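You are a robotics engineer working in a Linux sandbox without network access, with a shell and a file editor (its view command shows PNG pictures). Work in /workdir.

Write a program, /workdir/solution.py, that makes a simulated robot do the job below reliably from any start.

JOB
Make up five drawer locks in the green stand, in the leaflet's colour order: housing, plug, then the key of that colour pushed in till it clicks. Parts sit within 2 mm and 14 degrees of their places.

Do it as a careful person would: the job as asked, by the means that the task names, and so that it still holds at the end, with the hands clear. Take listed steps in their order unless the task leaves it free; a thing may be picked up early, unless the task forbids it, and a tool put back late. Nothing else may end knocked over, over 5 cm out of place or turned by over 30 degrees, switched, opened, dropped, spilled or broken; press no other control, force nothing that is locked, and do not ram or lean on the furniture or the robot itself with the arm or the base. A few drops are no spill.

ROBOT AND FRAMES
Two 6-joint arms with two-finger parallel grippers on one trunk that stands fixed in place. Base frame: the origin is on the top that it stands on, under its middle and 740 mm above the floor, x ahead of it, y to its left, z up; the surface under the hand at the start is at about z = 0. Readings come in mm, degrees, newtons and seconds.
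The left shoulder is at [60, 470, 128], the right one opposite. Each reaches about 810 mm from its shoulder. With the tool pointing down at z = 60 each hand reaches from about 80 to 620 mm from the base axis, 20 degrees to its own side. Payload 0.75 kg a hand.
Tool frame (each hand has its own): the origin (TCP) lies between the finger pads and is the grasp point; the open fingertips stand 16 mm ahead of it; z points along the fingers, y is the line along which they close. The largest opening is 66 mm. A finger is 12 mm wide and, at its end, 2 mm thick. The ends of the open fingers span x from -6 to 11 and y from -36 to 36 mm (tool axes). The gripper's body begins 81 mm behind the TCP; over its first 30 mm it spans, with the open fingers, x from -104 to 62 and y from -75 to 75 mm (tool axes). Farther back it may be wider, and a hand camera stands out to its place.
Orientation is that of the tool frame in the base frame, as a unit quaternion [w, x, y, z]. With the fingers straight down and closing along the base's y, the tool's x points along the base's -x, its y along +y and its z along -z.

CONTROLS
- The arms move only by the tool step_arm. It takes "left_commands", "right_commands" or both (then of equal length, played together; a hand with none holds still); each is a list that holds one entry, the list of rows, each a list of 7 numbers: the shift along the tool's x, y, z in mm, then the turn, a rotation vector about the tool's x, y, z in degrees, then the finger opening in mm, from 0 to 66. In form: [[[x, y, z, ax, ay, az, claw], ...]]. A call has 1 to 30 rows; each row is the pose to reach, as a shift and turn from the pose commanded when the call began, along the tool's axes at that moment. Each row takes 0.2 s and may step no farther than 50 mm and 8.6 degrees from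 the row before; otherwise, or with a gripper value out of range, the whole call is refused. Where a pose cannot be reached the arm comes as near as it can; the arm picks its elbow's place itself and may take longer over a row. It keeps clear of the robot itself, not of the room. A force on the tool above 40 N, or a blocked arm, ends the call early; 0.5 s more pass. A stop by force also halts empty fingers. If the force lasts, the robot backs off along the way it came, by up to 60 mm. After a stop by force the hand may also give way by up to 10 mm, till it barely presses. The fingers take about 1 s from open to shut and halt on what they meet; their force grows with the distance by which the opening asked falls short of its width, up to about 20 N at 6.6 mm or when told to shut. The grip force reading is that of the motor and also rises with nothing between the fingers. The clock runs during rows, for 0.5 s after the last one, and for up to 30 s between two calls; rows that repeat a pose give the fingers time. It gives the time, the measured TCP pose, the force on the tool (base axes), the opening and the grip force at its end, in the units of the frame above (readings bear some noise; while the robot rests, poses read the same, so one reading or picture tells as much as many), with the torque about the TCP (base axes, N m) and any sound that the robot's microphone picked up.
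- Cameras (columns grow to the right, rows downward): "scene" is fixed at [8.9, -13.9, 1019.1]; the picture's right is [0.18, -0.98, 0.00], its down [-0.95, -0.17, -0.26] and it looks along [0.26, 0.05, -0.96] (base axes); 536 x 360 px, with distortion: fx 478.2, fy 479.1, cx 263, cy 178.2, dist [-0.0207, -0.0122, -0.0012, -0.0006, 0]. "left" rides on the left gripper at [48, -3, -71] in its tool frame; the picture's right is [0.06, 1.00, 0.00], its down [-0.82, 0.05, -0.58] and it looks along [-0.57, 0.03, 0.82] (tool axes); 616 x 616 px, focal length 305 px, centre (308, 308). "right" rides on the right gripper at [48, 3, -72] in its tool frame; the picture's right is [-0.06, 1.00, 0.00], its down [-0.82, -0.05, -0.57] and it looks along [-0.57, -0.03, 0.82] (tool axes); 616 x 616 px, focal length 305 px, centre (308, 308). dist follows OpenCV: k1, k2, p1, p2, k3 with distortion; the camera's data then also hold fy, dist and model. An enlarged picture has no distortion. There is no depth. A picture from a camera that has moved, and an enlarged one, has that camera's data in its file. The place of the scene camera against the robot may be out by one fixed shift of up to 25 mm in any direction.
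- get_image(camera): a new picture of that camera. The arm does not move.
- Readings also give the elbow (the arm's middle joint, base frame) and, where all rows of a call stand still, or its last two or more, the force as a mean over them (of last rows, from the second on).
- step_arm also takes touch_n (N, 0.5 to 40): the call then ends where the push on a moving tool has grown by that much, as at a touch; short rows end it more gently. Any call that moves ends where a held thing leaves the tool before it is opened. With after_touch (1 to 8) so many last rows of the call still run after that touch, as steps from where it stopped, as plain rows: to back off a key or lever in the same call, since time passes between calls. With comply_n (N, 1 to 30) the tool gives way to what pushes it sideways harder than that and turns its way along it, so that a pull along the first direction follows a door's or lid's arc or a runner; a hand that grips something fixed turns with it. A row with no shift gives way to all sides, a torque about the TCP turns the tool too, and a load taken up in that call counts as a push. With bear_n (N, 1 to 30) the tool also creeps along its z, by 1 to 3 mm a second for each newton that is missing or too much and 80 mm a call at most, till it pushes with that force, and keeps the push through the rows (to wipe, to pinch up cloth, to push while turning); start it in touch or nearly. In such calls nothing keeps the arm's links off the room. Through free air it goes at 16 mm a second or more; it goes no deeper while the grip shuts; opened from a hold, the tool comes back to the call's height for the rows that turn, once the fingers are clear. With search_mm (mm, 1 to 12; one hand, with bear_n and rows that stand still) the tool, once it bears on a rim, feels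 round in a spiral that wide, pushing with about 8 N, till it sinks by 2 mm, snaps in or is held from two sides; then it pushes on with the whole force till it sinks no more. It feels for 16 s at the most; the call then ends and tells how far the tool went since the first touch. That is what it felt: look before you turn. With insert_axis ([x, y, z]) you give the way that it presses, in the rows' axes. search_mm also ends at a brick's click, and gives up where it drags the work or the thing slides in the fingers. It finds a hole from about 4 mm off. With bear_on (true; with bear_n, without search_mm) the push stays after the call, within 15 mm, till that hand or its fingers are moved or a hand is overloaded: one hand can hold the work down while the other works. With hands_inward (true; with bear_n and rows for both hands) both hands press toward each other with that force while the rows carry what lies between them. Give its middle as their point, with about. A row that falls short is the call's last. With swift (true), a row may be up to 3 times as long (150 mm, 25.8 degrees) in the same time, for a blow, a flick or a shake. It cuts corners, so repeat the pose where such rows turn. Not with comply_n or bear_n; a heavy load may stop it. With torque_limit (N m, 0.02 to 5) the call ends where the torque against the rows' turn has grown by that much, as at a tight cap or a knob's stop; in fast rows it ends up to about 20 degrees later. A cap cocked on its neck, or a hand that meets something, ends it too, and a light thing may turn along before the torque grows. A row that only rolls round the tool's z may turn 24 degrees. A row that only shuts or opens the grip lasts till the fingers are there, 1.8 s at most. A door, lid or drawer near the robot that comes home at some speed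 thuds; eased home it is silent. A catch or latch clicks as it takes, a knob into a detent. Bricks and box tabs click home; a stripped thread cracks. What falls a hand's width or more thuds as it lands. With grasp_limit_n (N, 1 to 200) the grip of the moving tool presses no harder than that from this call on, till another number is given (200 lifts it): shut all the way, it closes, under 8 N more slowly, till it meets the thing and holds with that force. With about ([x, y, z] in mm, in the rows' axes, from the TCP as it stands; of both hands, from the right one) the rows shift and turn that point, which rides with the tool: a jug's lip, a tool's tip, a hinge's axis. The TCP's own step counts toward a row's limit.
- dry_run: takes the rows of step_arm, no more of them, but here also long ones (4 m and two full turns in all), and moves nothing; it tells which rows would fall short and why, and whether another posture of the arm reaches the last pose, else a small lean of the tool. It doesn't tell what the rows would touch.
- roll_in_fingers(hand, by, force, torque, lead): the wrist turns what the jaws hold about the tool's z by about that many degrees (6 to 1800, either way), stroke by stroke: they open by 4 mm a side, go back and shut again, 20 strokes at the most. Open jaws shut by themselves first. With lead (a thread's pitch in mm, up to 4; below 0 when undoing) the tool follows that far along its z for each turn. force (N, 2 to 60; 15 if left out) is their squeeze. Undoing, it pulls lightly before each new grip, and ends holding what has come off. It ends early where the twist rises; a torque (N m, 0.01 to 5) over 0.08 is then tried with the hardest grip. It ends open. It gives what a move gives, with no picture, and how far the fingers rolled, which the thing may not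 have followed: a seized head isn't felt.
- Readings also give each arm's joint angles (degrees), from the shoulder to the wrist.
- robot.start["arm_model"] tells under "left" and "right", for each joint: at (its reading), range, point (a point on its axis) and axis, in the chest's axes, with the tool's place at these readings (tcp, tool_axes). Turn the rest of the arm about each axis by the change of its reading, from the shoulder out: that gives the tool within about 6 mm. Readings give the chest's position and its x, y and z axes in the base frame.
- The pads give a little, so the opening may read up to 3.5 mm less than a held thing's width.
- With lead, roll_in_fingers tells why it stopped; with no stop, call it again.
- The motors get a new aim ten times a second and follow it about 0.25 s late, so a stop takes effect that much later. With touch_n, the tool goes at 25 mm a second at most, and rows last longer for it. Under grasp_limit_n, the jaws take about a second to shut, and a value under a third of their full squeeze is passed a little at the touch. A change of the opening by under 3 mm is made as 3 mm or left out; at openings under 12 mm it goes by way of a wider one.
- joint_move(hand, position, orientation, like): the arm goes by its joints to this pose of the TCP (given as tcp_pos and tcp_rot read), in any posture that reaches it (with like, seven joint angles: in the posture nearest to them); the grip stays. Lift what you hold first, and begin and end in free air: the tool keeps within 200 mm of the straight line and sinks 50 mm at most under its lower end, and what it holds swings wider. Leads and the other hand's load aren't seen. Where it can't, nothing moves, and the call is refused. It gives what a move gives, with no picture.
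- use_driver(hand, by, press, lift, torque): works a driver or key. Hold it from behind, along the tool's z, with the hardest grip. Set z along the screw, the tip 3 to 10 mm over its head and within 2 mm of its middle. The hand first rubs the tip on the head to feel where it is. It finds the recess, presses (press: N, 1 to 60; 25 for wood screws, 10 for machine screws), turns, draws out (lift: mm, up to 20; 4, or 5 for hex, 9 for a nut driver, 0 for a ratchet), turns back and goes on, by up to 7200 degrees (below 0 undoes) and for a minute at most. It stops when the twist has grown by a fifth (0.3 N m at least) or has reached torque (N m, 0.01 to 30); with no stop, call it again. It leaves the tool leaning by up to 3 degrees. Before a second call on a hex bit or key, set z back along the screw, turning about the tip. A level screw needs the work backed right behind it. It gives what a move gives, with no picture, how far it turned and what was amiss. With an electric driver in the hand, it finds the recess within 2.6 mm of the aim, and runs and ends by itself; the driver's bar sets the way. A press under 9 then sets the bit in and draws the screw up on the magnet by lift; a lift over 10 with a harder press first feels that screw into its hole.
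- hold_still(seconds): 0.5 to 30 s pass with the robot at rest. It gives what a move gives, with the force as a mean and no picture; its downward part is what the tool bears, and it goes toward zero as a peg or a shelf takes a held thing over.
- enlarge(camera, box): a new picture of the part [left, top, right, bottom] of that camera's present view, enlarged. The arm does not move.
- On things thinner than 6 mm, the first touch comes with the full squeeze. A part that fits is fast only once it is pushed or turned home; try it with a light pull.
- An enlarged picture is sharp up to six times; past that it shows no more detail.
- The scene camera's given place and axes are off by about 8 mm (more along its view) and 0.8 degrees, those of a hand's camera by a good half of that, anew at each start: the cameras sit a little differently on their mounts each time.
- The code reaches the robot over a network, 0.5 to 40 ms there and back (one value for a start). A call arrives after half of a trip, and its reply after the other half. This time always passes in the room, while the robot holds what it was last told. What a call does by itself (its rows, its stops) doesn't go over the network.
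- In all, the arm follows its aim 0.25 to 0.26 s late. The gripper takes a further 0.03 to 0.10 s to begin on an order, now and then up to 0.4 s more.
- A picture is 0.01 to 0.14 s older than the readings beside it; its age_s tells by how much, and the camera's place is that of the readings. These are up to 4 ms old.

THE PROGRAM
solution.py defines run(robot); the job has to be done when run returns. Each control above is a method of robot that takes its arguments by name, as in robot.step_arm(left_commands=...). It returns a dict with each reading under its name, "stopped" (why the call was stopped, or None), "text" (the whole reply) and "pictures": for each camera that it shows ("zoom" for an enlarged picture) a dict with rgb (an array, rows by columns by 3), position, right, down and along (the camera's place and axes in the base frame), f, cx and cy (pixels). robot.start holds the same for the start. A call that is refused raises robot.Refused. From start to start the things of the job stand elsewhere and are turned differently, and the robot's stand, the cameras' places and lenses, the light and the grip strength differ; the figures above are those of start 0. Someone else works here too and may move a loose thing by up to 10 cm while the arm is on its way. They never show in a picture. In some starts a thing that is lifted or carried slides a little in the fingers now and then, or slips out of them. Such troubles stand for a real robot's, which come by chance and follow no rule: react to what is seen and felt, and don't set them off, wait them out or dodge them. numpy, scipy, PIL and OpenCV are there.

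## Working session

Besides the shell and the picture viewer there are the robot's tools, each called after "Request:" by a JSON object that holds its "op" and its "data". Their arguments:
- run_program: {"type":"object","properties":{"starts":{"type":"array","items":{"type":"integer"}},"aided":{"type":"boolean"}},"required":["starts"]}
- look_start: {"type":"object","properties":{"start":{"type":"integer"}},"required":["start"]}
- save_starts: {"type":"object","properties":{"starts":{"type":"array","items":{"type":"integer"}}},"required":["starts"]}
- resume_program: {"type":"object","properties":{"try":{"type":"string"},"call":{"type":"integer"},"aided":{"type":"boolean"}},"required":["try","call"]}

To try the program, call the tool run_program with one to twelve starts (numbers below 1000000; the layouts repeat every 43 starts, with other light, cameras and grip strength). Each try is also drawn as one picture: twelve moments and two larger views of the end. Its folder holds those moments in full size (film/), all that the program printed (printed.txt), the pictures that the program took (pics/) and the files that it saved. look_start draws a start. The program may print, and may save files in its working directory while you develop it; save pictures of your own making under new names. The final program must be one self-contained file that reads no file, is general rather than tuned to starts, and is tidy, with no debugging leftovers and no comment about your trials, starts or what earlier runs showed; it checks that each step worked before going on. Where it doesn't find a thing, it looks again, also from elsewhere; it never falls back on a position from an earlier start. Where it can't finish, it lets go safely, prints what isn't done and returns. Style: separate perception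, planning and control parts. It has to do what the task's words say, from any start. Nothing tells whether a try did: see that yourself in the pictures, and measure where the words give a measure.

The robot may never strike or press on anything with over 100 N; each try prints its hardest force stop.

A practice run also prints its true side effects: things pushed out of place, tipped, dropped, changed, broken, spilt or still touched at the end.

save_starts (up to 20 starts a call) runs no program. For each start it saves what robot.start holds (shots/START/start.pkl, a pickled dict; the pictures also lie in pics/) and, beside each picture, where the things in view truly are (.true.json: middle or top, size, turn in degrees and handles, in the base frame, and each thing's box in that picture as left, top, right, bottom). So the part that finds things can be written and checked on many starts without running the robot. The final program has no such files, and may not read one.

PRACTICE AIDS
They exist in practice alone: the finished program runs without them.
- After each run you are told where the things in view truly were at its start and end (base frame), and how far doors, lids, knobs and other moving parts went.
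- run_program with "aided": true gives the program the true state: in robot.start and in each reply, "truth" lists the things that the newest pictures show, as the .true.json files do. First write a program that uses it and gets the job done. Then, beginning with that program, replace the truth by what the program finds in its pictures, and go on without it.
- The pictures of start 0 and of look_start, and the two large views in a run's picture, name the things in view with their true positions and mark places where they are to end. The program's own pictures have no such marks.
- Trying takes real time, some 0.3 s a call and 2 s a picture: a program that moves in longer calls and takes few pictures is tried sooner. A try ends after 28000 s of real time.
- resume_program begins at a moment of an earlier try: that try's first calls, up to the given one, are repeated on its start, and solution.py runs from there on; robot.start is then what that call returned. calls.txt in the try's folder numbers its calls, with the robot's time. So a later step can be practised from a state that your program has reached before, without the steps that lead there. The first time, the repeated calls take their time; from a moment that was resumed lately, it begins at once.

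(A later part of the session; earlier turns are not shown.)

```bash
cd /workdir; wc -l dev/src/*; ls runs | tail -20
```

```text
   137 dev/src/00_head.py
    60 dev/src/10_shapes.py
   285 dev/src/20_vision.py
   193 dev/src/25_models.py
   132 dev/src/27_kinds.py
   102 dev/src/30_calib.py
   281 dev/src/35_find.py
   101 dev/src/40_kin.py
   187 dev/src/45_plan.py
   203 dev/src/50_arm.py
   217 dev/src/60_scout.py
   295 dev/src/70_job.py
  2193 total
016_start4
016_start6
017_start30
018_start10
018_start2
018_start23
018_start24
018_start31
018_start5
018_start6
018_start8
019_start1
019_start8
020_start0
021_start1
021_start4
022_start17
022_start30
022_start31
022_start6
```

```bash
cd /workdir; cat dev/src/00_head* dev/src/27_kinds* dev/src/35_find*
```

```text
from contextlib import suppress

import numpy as np
import cv2
from scipy.optimize import linear_sum_assignment
from scipy.spatial.transform import Rotation

# ---------------------------------------------------------------- geometry

EX, EY, EZ = np.eye(3)
DOWN = np.diag([-1.0, 1.0, -1.0])


def unit(v):
    v = np.asarray(v, float)
    return v / np.maximum(np.linalg.norm(v, axis=-1, keepdims=True), 1e-9)


def turn(vector):
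    """Rotation matrices of rotation vectors in degrees."""
    vector = np.radians(np.asarray(vector, float))
    if vector.ndim == 1:
        return cv2.Rodrigues(vector)[0]
    return Rotation.from_rotvec(vector.reshape(-1, 3)).as_matrix().reshape(*vector.shape, 3)


def about(axis, angles):
    return turn(np.multiply.outer(angles, axis))


def angle_about(axis, a, b):
    """The turn round an axis, in degrees, that takes the direction a to b."""
    return np.degrees(np.arctan2(np.cross(a, b) @ axis, (a * b).sum(-1) - (a @ axis) * (b @ axis)))


def apply(matrix, vector):
    return (matrix @ vector[..., None])[..., 0]


def flipped(matrix):
    return np.swapaxes(matrix, -1, -2)


def turn_of(matrix):
    """Rotation vector, in degrees, of a rotation matrix."""
    return Rotation.from_matrix(matrix).as_rotvec(degrees=True)


def wrap(angle, period=360.0):
    return (angle + period / 2) % period - period / 2


class Pose:
    """A rigid frame, or an array of them: origin p and axes R (as columns)."""

    def __init__(self, p=(0, 0, 0), R=np.eye(3)):
        self.p, self.R = np.array(p, float), np.array(R, float)
        if self.p.shape != self.R.shape[:-1]:
            self.p, self.R = self.p + 0 * self.R[..., 0], self.R + 0 * self.p[..., None]

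    @staticmethod
    def join(poses):
        return Pose(np.vstack([pose.p.reshape(-1, 3) for pose in poses]), np.vstack([pose.R.reshape(-1, 3, 3) for pose in poses]))

    def __getitem__(self, index):
        return Pose(self.p[index], self.R[index])

    def __len__(self):
        return len(self.p)

    def __bool__(self):
        return True

    def __mul__(self, other):
        return Pose(self.p + apply(self.R, other.p), self.R @ other.R)

    def __call__(self, points):
        points = np.asarray(points, float)
        return points @ flipped(self.R) + (self.p if points.ndim == 1 else self.p[..., None, :])

    def inv(self):
        return Pose(-apply(flipped(self.R), self.p), flipped(self.R))

    def shifted(self, shift):
        return Pose(self.p + shift, self.R)

    def nudged(self, step):
        """Shifted by step[:3] and turned about its origin by step[3:], in the outer axes."""
        return Pose(self.p + step[:3], turn(step[3:]) @ self.R)

    def minus(self, other):
        return np.r_[self.p - other.p, turn_of(self.R @ other.R.T)]

    @property
    def yaw(self):
        return np.degrees(np.arctan2(self.R[..., 1, 0], self.R[..., 0, 0]))


def upright(x, y, z, yaw=0.0):
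    return Pose((x, y, z), about(EZ, yaw))


def orthonormal(matrix):
    u, _, vt = np.linalg.svd(matrix)
    return u @ vt



def slant(direction):
    """Degrees by which a direction departs from straight up."""
    return np.degrees(np.arccos(np.clip(direction[..., 2], -1, 1)))


def level_grid(xs, ys):
    return np.stack([*np.meshgrid(xs, ys), np.zeros((len(ys), len(xs)))], -1).reshape(-1, 3)


def square_grid(span, step):
    return level_grid(*[np.arange(-span, span + step / 2, step)] * 2)


class Solid:
    """An obstacle: a box with these half sides, whose outline round its z axis is widened by a radius."""

    def __init__(self, pose, half, radius=0.0):
        self.pose, self.half, self.radius = pose, np.array(half, float), radius
        self.corners = pose((self.half + [radius, radius, 0]) * [(x, y, z) for x in (1, -1) for y in (1, -1) for z in (1, -1)])
        self.top = float(np.round(self.corners[:, 2].max()))

    def distance(self, points):
        out = np.abs((points - self.pose.p) @ self.pose.R) - self.half
        side = np.hypot(*np.maximum(out[:, :2], 0).T) + np.minimum(out[:, :2].max(1), 0) - self.radius
        return np.hypot(np.maximum(side, 0), np.maximum(out[:, 2], 0)) + np.minimum(np.maximum(side, out[:, 2]), 0)


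def block(pose, low, high):
    return Solid(pose * Pose(np.add(low, high) / 2), np.subtract(high, low) / 2)


# ---------------------------------------------------------------- perception: kinds of parts and the state of the table


class Kind:
    """What is known of one kind of part.

    rests are its poses on a level support at the origin, by name; drums fill it, as radius, top and bottom;
    width is what the fingers hold, pads are the depths under its top at which they may hold it;
    seat is the height of its top over the stand when it is home, entry how far it then reaches into what takes it,
    and lead the depth past which it can no longer catch on the rim.
    """

    def __init__(self, name, model, drums, width, pads, rests, seat, entry, lead):
        self.name, self.model, self.drums, self.width, self.pads = name, model, drums, width, pads
        self.rests, self.seat, self.entry, self.lead = rests, seat, entry, lead
        self.length = -drums[-1][2]
        self.middle, self.tip = -EZ * self.length / 2, -EZ * self.length

    def rim(self, seat):
        """The height of the opening that takes the part."""
        return seat.p[2] - self.length + self.entry

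    def hull(self, margin=0.0):
        if self is KEY:
            return np.array([(x * (BOW_HALF_THICK + margin), y * (r + margin), z) for x in (1, -1) for y in (1, -1)
                             for r, top, bottom in self.drums for z in (top + margin, bottom - margin)])
        return np.vstack([ring(r + margin, z, 16)[:, :3] for r, top, bottom in self.drums for z in (top + margin, bottom - margin)])

    def solids(self, pose):
        return [block(pose, (-BOW_HALF_THICK, -r, bottom), (BOW_HALF_THICK, r, top)) if self is KEY else
                Solid(pose * Pose((0, 0, (top + bottom) / 2)), (0, 0, (top - bottom) / 2), r) for r, top, bottom in self.drums]


def lying(length, height, slope, roll):
    """A part on its side, with its middle at that height and its top toward +x."""
    return Pose((0, 0, height), about(EY, 90.0 - slope) @ about(EZ, roll)) * Pose((0, 0, length / 2))


HOUSING = Kind("housing", housing_model, [(FLANGE_RADIUS, 0, -FLANGE_THICK), (HOUSING_RADIUS, -FLANGE_THICK, -HOUSING_LENGTH)],
               2 * FLANGE_RADIUS, (1.7, 12.0, 19.0),
               {"standing": [Pose((0, 0, HOUSING_LENGTH))], "inverted": [Pose(R=DOWN)],
                "lying": [lying(HOUSING_LENGTH, 10.0, 8, 0), lying(HOUSING_LENGTH, 10.5, 5, 60), lying(HOUSING_LENGTH, 10.5, 5, 120)]},
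               FLANGE_THICK, HOUSING_LENGTH - FLANGE_THICK, 4.5)
PLUG = Kind("plug", plug_model, [(CAP_RADIUS, 0, -PLUG_BODY_END), (3.8, -PLUG_BODY_END, -PLUG_LENGTH)],
            2 * CAP_RADIUS, (1.7, 14.0, 24.0),
            {"standing": [upright(0, 0, PLUG_LENGTH, yaw) for yaw in (0, 180)], "inverted": [Pose(R=DOWN)],
             "lying": [lying(PLUG_LENGTH, 6.7 + 0.7 * (roll % 180 > 0), 3 * (roll % 180 == 0), roll) for roll in (0, 90, 180, 270)]},
            HOUSING.seat + CAP_THICK, PLUG_LENGTH - CAP_THICK, 10.5)
KEY = Kind("key", key_model, [(BOW_HALF_WIDTH, 0, -BOW_END), (BLADE[2][0], -BOW_END, -KEY_LENGTH)],
           2 * BOW_HALF_WIDTH, (10.0,),
           {"standing": [Pose((0, 0, KEY_HOLDER_TOP))], "lying": [lying(KEY_LENGTH, BOW_HALF_THICK, 0, 0)]},
           PLUG.seat + KEY_SHOULDER, KEY_LENGTH - KEY_SHOULDER, 5.5)
KINDS = (HOUSING, PLUG, KEY)
SEAT_TOLERANCE = 2.0


class Part:
    """A part as it was seen: misfits tell how unlike each colour it looked, support how sure the find is; lock is where it sticks."""

    def __init__(self, kind, pose, misfits=None, support=1.0, lock=None):
        self.kind, self.pose, self.support, self.lock = kind, pose, support, lock
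        self.misfits = misfits or {colour: 9.0 * (colour != lock.colour) for colour in COLOURS}
        self.colour = lock.colour if lock else None

    @property
    def middle(self):
        return self.pose(self.kind.middle)

    @property
    def standing(self):
        return slant(self.pose.R[:, 2]) < 30


class Lock:
    """One of the stand's five places; parts holds the poses, in the stand's frame, of what is home there."""

    def __init__(self, index, colour):
        self.index, self.colour, self.parts = index, colour, {}
        self.clicked, self.pushes = False, 0

    def holds(self, kind, pose):
        """Whether a part that is seen at a pose is home; a key must have clicked, or have been pushed hard time and again."""
        return pose.p[2] < kind.seat + SEAT_TOLERANCE and (kind is not KEY or self.clicked or self.pushes > 2)

    def seat(self, kind):
        """Where a part of this kind belongs, in the stand's frame."""
        if kind is HOUSING:
            return Pose((HOLE_X[self.index], 0, kind.seat))
        under = self.parts[KINDS[KINDS.index(kind) - 1]]
        return upright(*under.p[:2], kind.seat, under.yaw)


class World:
    """Where the things on the table are."""

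    def __init__(self, bases):
        self.stand, self.leaflet = None, None
        self.boards, self.parts, self.locks = [], [], []
        self.robot = [Solid(Pose((0, 0, 400)), (0, 0, 400), 25), Solid(Pose((0, 0, 15)), (0, 0, 15), 58)]
        for x, y, _ in bases:
            self.robot += [Solid(Pose((x, y, 10)), (0, 0, 10), 103), Solid(Pose((x, y, 60)), (0, 0, 60), 58)]

    def furniture(self):
        if self.leaflet is None:
            solids = [block(upright(360, -70, 0, -90) * LEAFLET_LEAN, (-330, 0, -200), (330, LEAFLET_HEIGHT, 0))]
        else:
            solids = [block(self.leaflet, (-LEAFLET_HALF_WIDTH, -3, -170), (LEAFLET_HALF_WIDTH, LEAFLET_HEIGHT, 0))]
        return self.robot + solids

    def supports(self):
        """The stand and the boards, filled down to the table."""
        solids = [block(board, (-BOARD_HALF_LENGTH, -BOARD_HALF_WIDTH, -board.p[2]), (BOARD_HALF_LENGTH, BOARD_HALF_WIDTH, 0))
                  for board in self.boards]
        if self.stand is not None:
            solids += [block(self.stand, (-x, -STAND_HALF_WIDTH, -STAND_TOP), (x, STAND_HALF_WIDTH, top))
                       for x, top in ((STAND_HALF_LENGTH, 0), (STAND_FOOT_END, STAND_FOOT + 3 - STAND_TOP))]
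        return solids

    def seated(self):
        return [Part(kind, self.stand * pose, lock=lock) for lock in self.locks for kind, pose in lock.parts.items()]

    def solids(self, without=None):
        parts = [part for part in self.parts + self.seated() if part is not without]
        return self.furniture() + self.supports() + [solid for part in parts for solid in part.kind.solids(part.pose)]

    def floors(self, point, margin):
        """Heights of the supports within a margin of a point, seen from above; the table unless they cover it well."""
        gaps = [(solid.top, Solid(solid.pose, [*solid.half[:2], 1e3]).distance(point[None])[0]) for solid in self.supports()]
        heights = [height for height, gap in gaps if gap < margin]
        return heights if any(gap < -margin for _, gap in gaps) else heights + [0.0]


# ---------------------------------------------------------------- perception: finding things

# Each colour's hue, how far that may stray, and its least saturation.
HUES = {"red": (3, 20, 0.28), "yellow": (47, 16, 0.35), "green": (128, 50, 0.2), "blue": (213, 35, 0.33)}
LEAST_SUPPORT, FIRM_SUPPORT, WORST_MISFIT = 0.3, 0.42, 1.5


def colour_misfits(rgb):
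    """How far a colour is from each of COLOURS; under 1 is a match."""
    hue, saturation, _ = cv2.cvtColor(np.float32([[rgb]]), cv2.COLOR_RGB2HSV)[0, 0]
    misfits = {name: max(abs(wrap(hue - own)) / stray, least / max(saturation, 0.01)) for name, (own, stray, least) in HUES.items()}
    return {**misfits, "white": saturation / 0.24}


def misfits_of(view, kind, pose):
    """How unlike each colour a plug's cap or a key's bow looks, on the faces that mirror least of the table."""
    if kind is HOUSING:
        return dict.fromkeys(COLOURS, 0.0)
    eye = pose.inv()(view.camera.p)
    if kind is PLUG:
        out = ring(1.0, 0, 36)[:, :3]
        points = np.vstack([6.0 * out, CAP_RADIUS * out - 2.4 * EZ])
        normals = np.vstack([0 * out + EZ, out])
    else:
        y, z = (a.ravel() for a in np.meshgrid(np.linspace(-7, 7, 6), np.linspace(-9, -17, 6)))
        points = np.vstack([np.c_[0 * y + np.sign(eye[0]) * BOW_HALF_THICK, y, z], np.c_[0 * y, y, 0 * y]])
        normals = np.repeat([np.sign(eye[0]) * EX, EZ], len(y), 0)
    uv = view.project(pose(points))
    seen = view.shows(uv) & (normals @ unit(eye) > 0.25)
    upward = seen & (normals @ pose.R[2] > 0.5)
    seen = upward if upward.sum() >= 5 else seen
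    return colour_misfits(np.median(sample(view.rgb, uv[seen]), 0)) if seen.sum() >= 5 else dict.fromkeys(COLOURS, 9.0)


def find_leaflet(view):
    """The leaflet's pose, or None."""
    rough = [upright(490, -70, 0, yaw) * LEAFLET_LEAN for yaw in np.arange(-106, -73, 2.5)]
    shifts = level_grid(np.arange(-150, 151, 8.0), np.arange(-200, 201, 8.0))
    poses = hunt(view, leaflet_model(10.0)(None), *spread_out(rough, shifts), [6, 6, 0.7, 1.5], [9, 7, 5, 3])
    fit = max((fit_edges([(view, leaflet_model())], pose, [10, 10, 3, 1, 1, 3], [8, 6, 4, 3, 2]) for pose in poses), key=lambda fit: fit.evidence)
    return fit.pose if fit.score > 0.5 and fit.count > 80 else None


def read_leaflet(view, leaflet):
    """The colours from hole 1 to hole 5, as the leaflet draws them from above; None if they aren't clear."""
    edges = rectangle(*LEAFLET_BAR_HALF, 0, 2.0, dark=1)
    bar = fit_edges([(view, lambda eye: edges)], leaflet * LEAFLET_BAR, [8, 8, 8, 1, 1, 1], [10, 7, 5, 3, 2, 1])
    misfits = []
    for x in LEAFLET_SCALE * HOLE_X:
        uv = view.project(bar.pose(square_grid(1.8, 0.6) + x * EX))
        if not view.shows(uv).all():
            return None
        misfits.append([colour_misfits(sample(view.rgb, uv).mean(0))[colour] for colour in COLOURS])
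    holes, colours = linear_sum_assignment(misfits)
    return [COLOURS[k] for k in colours] if bar.score > 0.6 and np.array(misfits)[holes, colours].max() < WORST_MISFIT else None


def find_boards(views):
    """The wooden boards: found by their colour in a map of the table, then fitted by their edges."""
    xs, ys = np.arange(-60, 620, 3.0), np.arange(-620, 640, 3.0)
    cells = level_grid(xs, ys) + 20 * EZ
    warmth, weight = np.zeros(len(cells)), np.zeros(len(cells))
    for view in views:
        uv = view.project(cells)
        seen = view.shows(uv) & (view.depth(cells) > 50)
        tone = np.log(sample(view.rgb, uv[seen]) + 20.0) if seen.any() else np.zeros((0, 3))
        steep = unit(view.camera.p - cells[seen])[:, 2] ** 6
        warmth[seen] += steep * (tone[:, 0] - tone[:, 2])
        weight[seen] += steep
    seen = weight > 0
    warmth[seen] /= weight[seen]
    wood = np.float32(seen * (np.clip((warmth - np.median(warmth[seen]) - 0.08) / 0.2, 0, 1) - 0.35)).reshape(len(ys), len(xs))
    yaws, kernel, scores = np.arange(0, 180, 3.0), square_grid(114, 3.0), []
    for yaw in yaws:
        x, y, _ = np.abs(kernel @ about(EZ, yaw)).T
        out = np.maximum(x - BOARD_HALF_LENGTH, y - BOARD_HALF_WIDTH).reshape(77, 77)
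        scores.append(cv2.filter2D(wood, -1, np.float32(1.0 * (out < 0) - 0.7 * ((out > 0) & (out < 12))) / (out < 0).sum()).ravel())
    best, which, found = np.max(scores, 0), np.argmax(scores, 0), []
    while len(found) <= len(BOARD_HEIGHTS) and best.max() > 0.3:
        k = best.argmax()
        near = [view for view in views if view.shows(view.project(cells[k] + np.outer([-80, 0, 80], about(EZ, yaws[which[k]])[:, 0]))).any()]
        found.append([fit_edges([(view, board_model(height)) for view in near], upright(*cells[k, :2], height, yaws[which[k]]),
                                [8, 8, 0.7, 0.2, 0.2, 3], [10, 8, 6, 4, 3, 2, 1.5]) for height in BOARD_HEIGHTS])
        note(board=(best.max(), [round(f.evidence) for f in found[-1]]))  #DBG
        best[block(upright(*cells[k], yaws[which[k]]), (-150, -38, -50), (150, 38, 50)).distance(cells) < 0] = 0
        for view in near:
            view.forget()
    evidence = np.reshape([[fit.evidence for fit in fits] for fits in found], (-1, len(BOARD_HEIGHTS)))
    fits = [(found[k][j], BOARD_HEIGHTS[j]) for k, j in zip(*linear_sum_assignment(-evidence))]
    return [upright(*fit.pose.p[:2], height, fit.pose.yaw) for fit, height in fits if fit.score > 0.3]


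def busy_spots(view, world):
    """Pixels round which edges run every way and aren't those of the stand or a board: likely parts, with their strength."""
    scale = view.scale(view.on_level(view.size / 2, 15))
    gx, gy = (cv2.Sobel(view.tone(1.0), cv2.CV_32F, *axis) / 4 for axis in ((1, 0), (0, 1)))
    xx, xy, yy = ((a * b).mean(-1) for a, b in ((gx, gx), (gx, gy), (gy, gy)))
    known = view.hidden.copy()
    for pose, model in [(world.stand, stand_model(1.0))] + [(board, board_model(board.p[2], 1.0)) for board in world.boards]:
        uv = view.project(pose(model(pose.inv()(view.camera.p))[:, :3]))
        u, v = uv[view.shows(uv, 0)].astype(int).T
        known[v, u] = 1
    known = cv2.dilate(known, cv2.getStructuringElement(cv2.MORPH_ELLIPSE, (2 * int(2.0 * scale) + 1,) * 2))
    size = xx + yy
    weight = (known == 0) * size / (size ** 2 + 0.07 ** 4)
    xx, xy, yy = (cv2.GaussianBlur(np.float32(weight * a), (0, 0), 7 * scale) for a in (xx, xy, yy))
    busy = (xx + yy) / 2 - np.hypot((xx - yy) / 2, xy)
    peaks = (busy == cv2.dilate(busy, np.ones((2 * int(8 * scale) + 1,) * 2, np.uint8))) & (busy > 0.06)
    return [(busy[v, u], np.array([u, v]) + 0.5, None) for v, u in zip(*np.nonzero(peaks))]


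def mark_of(kind):
    """The middle of what shows best of a part."""
    return -BOW_END / 2 * EZ if kind is KEY else kind.middle


def rated(view, kind, pose, seated):
    """The part at a pose, with what a view says of it; of a housing, whose body mirrors the table, the bore counts most."""
    eye = pose.inv()(view.camera.p)
    edges = kind.model(seated=seated)(eye)
    support = support_of(view, placed(edges, pose), pose(mark_of(kind) * (kind is KEY or not seated)))
    if kind is HOUSING and abs(unit(eye)[2]) > 0.55:
        bore = notched_bore(0 if eye[2] > 0 else -HOUSING_LENGTH, 0.7, 0)
        support = (support + support_of(view, placed(bore, pose), pose(bore[:, :3].mean(0)))) / 2
    return Part(kind, pose, misfits_of(view, kind, pose), support)


def floors_for(view, uv, world, height):
    """The supports on which a thing may rest whose mark shows at a pixel, that high above them."""
    return [floor for floor in {0.0, *(solid.top for solid in world.supports())} if floor in world.floors(view.on_level(uv, floor + height), 11)]


def identify(view, uv, world, known=None):
    """The loose part that a view shows near a pixel, or None; known is a part that was seen there before."""
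    shifts, rough = square_grid(12.0, 2.0), []
    if known is not None:
        kind, in_holder = known.kind, known.kind is KEY and known.standing
        pose = locate(view, kind, known.pose, (3.0, 1.5, 2, 6), in_holder).pose
        rough.append((np.inf, kind, in_holder, known.pose(mark_of(kind))[2] - (not in_holder) * known.pose(kind.hull())[:, 2].min(), [pose]))
    for kind in KINDS:
        for name, rests in kind.rests.items():
            in_holder = kind is KEY and name == "standing"
            mark = rests[0](mark_of(kind))
            coarse = kind.model(2.0, seated=in_holder)
            if in_holder and BOARD_HEIGHTS[2] not in world.floors(view.on_level(uv, mark[2]), 11):
                continue
            for floor in [0.0] if in_holder else floors_for(view, uv, world, mark[2]):
                centre, found = view.on_level(uv, floor + mark[2]), []
                for yaw in np.arange(0, 360 if name == "lying" else 180, 15.0):
                    base = upright(*centre[:2], floor, yaw) * Pose(-mark * [1, 1, 0])
                    pose = base * rests[0]
                    edges = coarse(pose.inv()(view.camera.p))
                    scores = match(view, edges, *spread_out([pose], shifts), 1.5 * view.scale(centre))
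                    found.append((scores.max() * len(edges), base.shifted(shifts[scores.argmax()])))
                for _, base in sorted(found, key=lambda pair: -pair[0])[:3 if name == "lying" else 2]:
                    fit = fit_edges([(view, coarse)], base * rests[0], [3, 3, 1, 2, 2, 8], [2.5, 1.7, 1.2])
                    rough.append((fit.evidence, kind, in_holder, mark[2], [fit.pose * rests[0].inv() * rest for rest in rests]))
    options = []
    for _, kind, in_holder, height, poses in sorted(rough, key=lambda entry: -entry[0])[:8]:
        model = kind.model(seated=in_holder)
        fit = max((fit_edges([(view, model)], pose, [2, 2, 1.5, 2, 2, 5], [1.5, 1.2, 1, 0.8, 0.6]) for pose in poses), key=lambda fit: fit.evidence)
        part, mark = rated(view, kind, fit.pose, in_holder), fit.pose(mark_of(kind))
        floors = [0.0] if in_holder else floors_for(view, view.project(mark), world, height)
        if floors and part.support > LEAST_SUPPORT and min(part.misfits.values()) < WORST_MISFIT:
            floor = min(floors, key=lambda floor: abs(floor + height - mark[2]))
            part.pose = fit.pose.shifted(view.on_level(view.project(mark), floor + height) - mark)
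            note(dz=mark[2] - floor - height, kind=kind.name, support=part.support)  #DBG
            options.append((fit.evidence * part.support, part))
    return max(options, key=lambda option: option[0], default=(0, None))[1]


def find_parts(views, world, expected=()):
    """The loose parts in some views; it looks first where parts are expected."""
    spots, found = [], []
    slots = [board((k * POCKET_PITCH, 0, 16)) for board in world.boards if board.p[2] == BOARD_HEIGHTS[2] for k in range(-2, 3)]
    for view in views:
        marks = [(2 - k / 100, view.project(part.pose(mark_of(part.kind))), part) for k, part in enumerate(expected)]
        for strength, uv, known in marks + busy_spots(view, world) + [(0.04, view.project(slot), None) for slot in slots]:
            point = view.on_level(uv, 20)
            off_table = min(solid.distance(point[None])[0] for solid in world.furniture()) < 0 or not -40 < point[0] < 620 or abs(point[1]) > 640
            if not off_table:
                whole = view.shows(uv + 17 * view.scale(point) * ring(1, 0, 12)[:, :2]).mean()
                spots.append((strength * whole ** 3 * unit(view.camera.p - point)[2], view, uv, known))
        view.forget()
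    fitted = world.seated() + [part for part in world.parts if part.lock]
    for _, view, uv, known in sorted(spots, key=lambda spot: -spot[0]):
        if not view.shows(uv) or any(covers(view, part, uv) for part in fitted + found if part.support > FIRM_SUPPORT):
            continue
        part = identify(view, uv, world, known)
        view.forget()
        note(spot=(_, view.on_level(uv, 20), part and (part.kind.name, part.middle, part.support)))  #DBG
        if part and all(part.support > rival.support for rival in fitted + found if clash(part, rival)):
            found = [other for other in found if not clash(part, other)] + [part]
    return found


def clash(part, other):
    """Whether two finds are too close together to be two things."""
    return np.linalg.norm(part.pose(mark_of(part.kind)) - other.pose(mark_of(other.kind))) < 13


def covers(view, part, uv):
    """Whether a part's outline in a view takes in a pixel."""
    hull = cv2.convexHull(np.float32(view.project(part.pose(part.kind.hull(2.0)))))
    return cv2.pointPolygonTest(hull, tuple(map(float, uv)), False) >= 0


def sort_out(parts, world, fresh=()):
    """Those finds that best make up what is still to be fitted, each plug and key with a colour of its own."""
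    kept = []
    for kind in KINDS:
        found = [part for part in parts if part.kind is kind]
        colours = [lock.colour for lock in world.locks if kind not in lock.parts]
        misfits = np.reshape([[part.misfits[colour] for colour in colours] for part in found], (len(found), len(colours)))
        trust = np.array([part.support + (part in fresh and part.support > FIRM_SUPPORT) for part in found])
        for k, j in zip(*linear_sum_assignment(np.clip(misfits, 0.7, 3) - 0.5 * trust[:, None])):
            if misfits[k, j] < WORST_MISFIT:
                found[k].colour = colours[j]
                kept.append(found[k])
    return kept + [part for part in parts if part.kind is HOUSING and part.support > FIRM_SUPPORT and part not in kept]


def locate(view, kind, guess, slack, seated=False):
    """Fits a part that lies within some slack of a guess: mm across the line of sight and along it, degrees of tilt and turn."""
    across, along, tilt, spin = slack
    model, coarse = kind.model(seated=seated), kind.model(2.0, seated=seated)
    random = np.random.default_rng(0)
    steps = random.normal(size=(2500, 3)) * across + random.normal(size=(2500, 1)) * along * unit(guess.p - view.camera.p)
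    turns = guess.R @ turn(random.normal(size=(2500, 3)) * [tilt, tilt, spin])
    starts = hunt(view, coarse(guess.inv()(view.camera.p)), guess.p + steps, turns, [0.8, along / 2, tilt / 2, spin / 2], [1.2, 0.9, 0.6], 3, 800)
    loose = np.r_[[max(across, along)] * 3, tilt, tilt, spin]
    fits = [fit_edges([(view, model)], start, loose, [1, 0.7, 0.5, 0.35, 0.3], guess) for start in starts]
    fits.append(fit_edges([(view, model)], guess, loose, [2.5, 2, 1.5, 1, 0.7, 0.5, 0.35, 0.3]))
    return max(fits, key=lambda fit: fit.evidence)


def find_held(view, tool, kind, held):
    """The pose in the tool frame of a part that may have slid or pivoted between the pads since it was held thus; or None."""
    fit = locate(view, kind, tool * held, (1.0, 1.5, 3, 5))
    if fit.score < 0.58:
        pads = Pose(FINGERTIP - PAD_DEPTH * EZ)
        guesses = [tool * pads * Pose(R=about(EY, lean)) * pads.inv() * held for lean in range(-45, 46, 15)]
        other = max((locate(view, kind, guess, (2.0, 2.5, 6, 8)) for guess in guesses), key=lambda fit: fit.evidence)
        fit = other if other.evidence > 1.1 * fit.evidence else fit
    note(held=tool.inv() * fit.pose, kind=kind.name, guess=held, score=fit.score, count=fit.count)  #DBG
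    return tool.inv() * fit.pose if fit.score > 0.4 and fit.count > 40 else None


def refit(view, model, guess, slack):
    """A large thing's pose, known to within a slack in mm, as a close view tells it; None if too little of it shows."""
    edges = model(guess.inv()(view.camera.p))
    fits = [fit_edges([(view, lambda eye: edges)], guess.shifted(shift), [slack, slack, 2, 0.5, 0.5, 1], [2.5, 2, 1.5, 1, 0.7, 0.5], guess)
            for shift in square_grid(slack, slack)]
    fit = max(fits, key=lambda fit: fit.evidence)
    note(refit=fit.pose, guess=guess, score=fit.score, count=fit.count)  #DBG
    return fit.pose if fit.score > 0.4 and fit.count > 50 else None


def levelled(view, pose, height, near):
    """A flat top's fitted pose, slid along the line of sight near a point to the height that it must have."""
    point = pose(pose.inv()(near) * [1, 1, 0])
    return upright(*(pose.p + view.on_level(view.project(point), height) - point)[:2], height, pose.yaw)


def find_in_lock(view, stand, lock, kind):
    """The pose in the stand's frame of a lock's part, home or stuck on its way there; None if it isn't there."""
    seat = stand * lock.seat(kind)
    fits = [locate(view, kind, seat, (0.7, 1.5, 2, 5), seated=True)]
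    if fits[0].score < 0.6:
        fits += [locate(view, kind, seat.shifted(height * EZ), (1.5, 2.5, 5, 8), seated=True) for height in np.arange(3, kind.entry + 3, 5)]
    fit = max(fits, key=lambda fit: fit.evidence)
    part, pose = rated(view, kind, fit.pose, True), stand.inv() * fit.pose
    note(seated=pose, kind=kind.name, off=pose.minus(lock.seat(kind)), score=fit.score, support=part.support, misfit=part.misfits[lock.colour])  #DBG
    if part.support < LEAST_SUPPORT or part.misfits[lock.colour] > WORST_MISFIT or np.hypot(pose.p[0] - HOLE_X[lock.index], pose.p[1]) > 10:
        return None
    if pose.p[2] < kind.seat + SEAT_TOLERANCE:
        return stand.inv() * Pose(view.on_level(view.project(fit.pose.p), seat.p[2]), seat.R @ about(EZ, (seat.inv() * fit.pose).yaw))
    return pose
```

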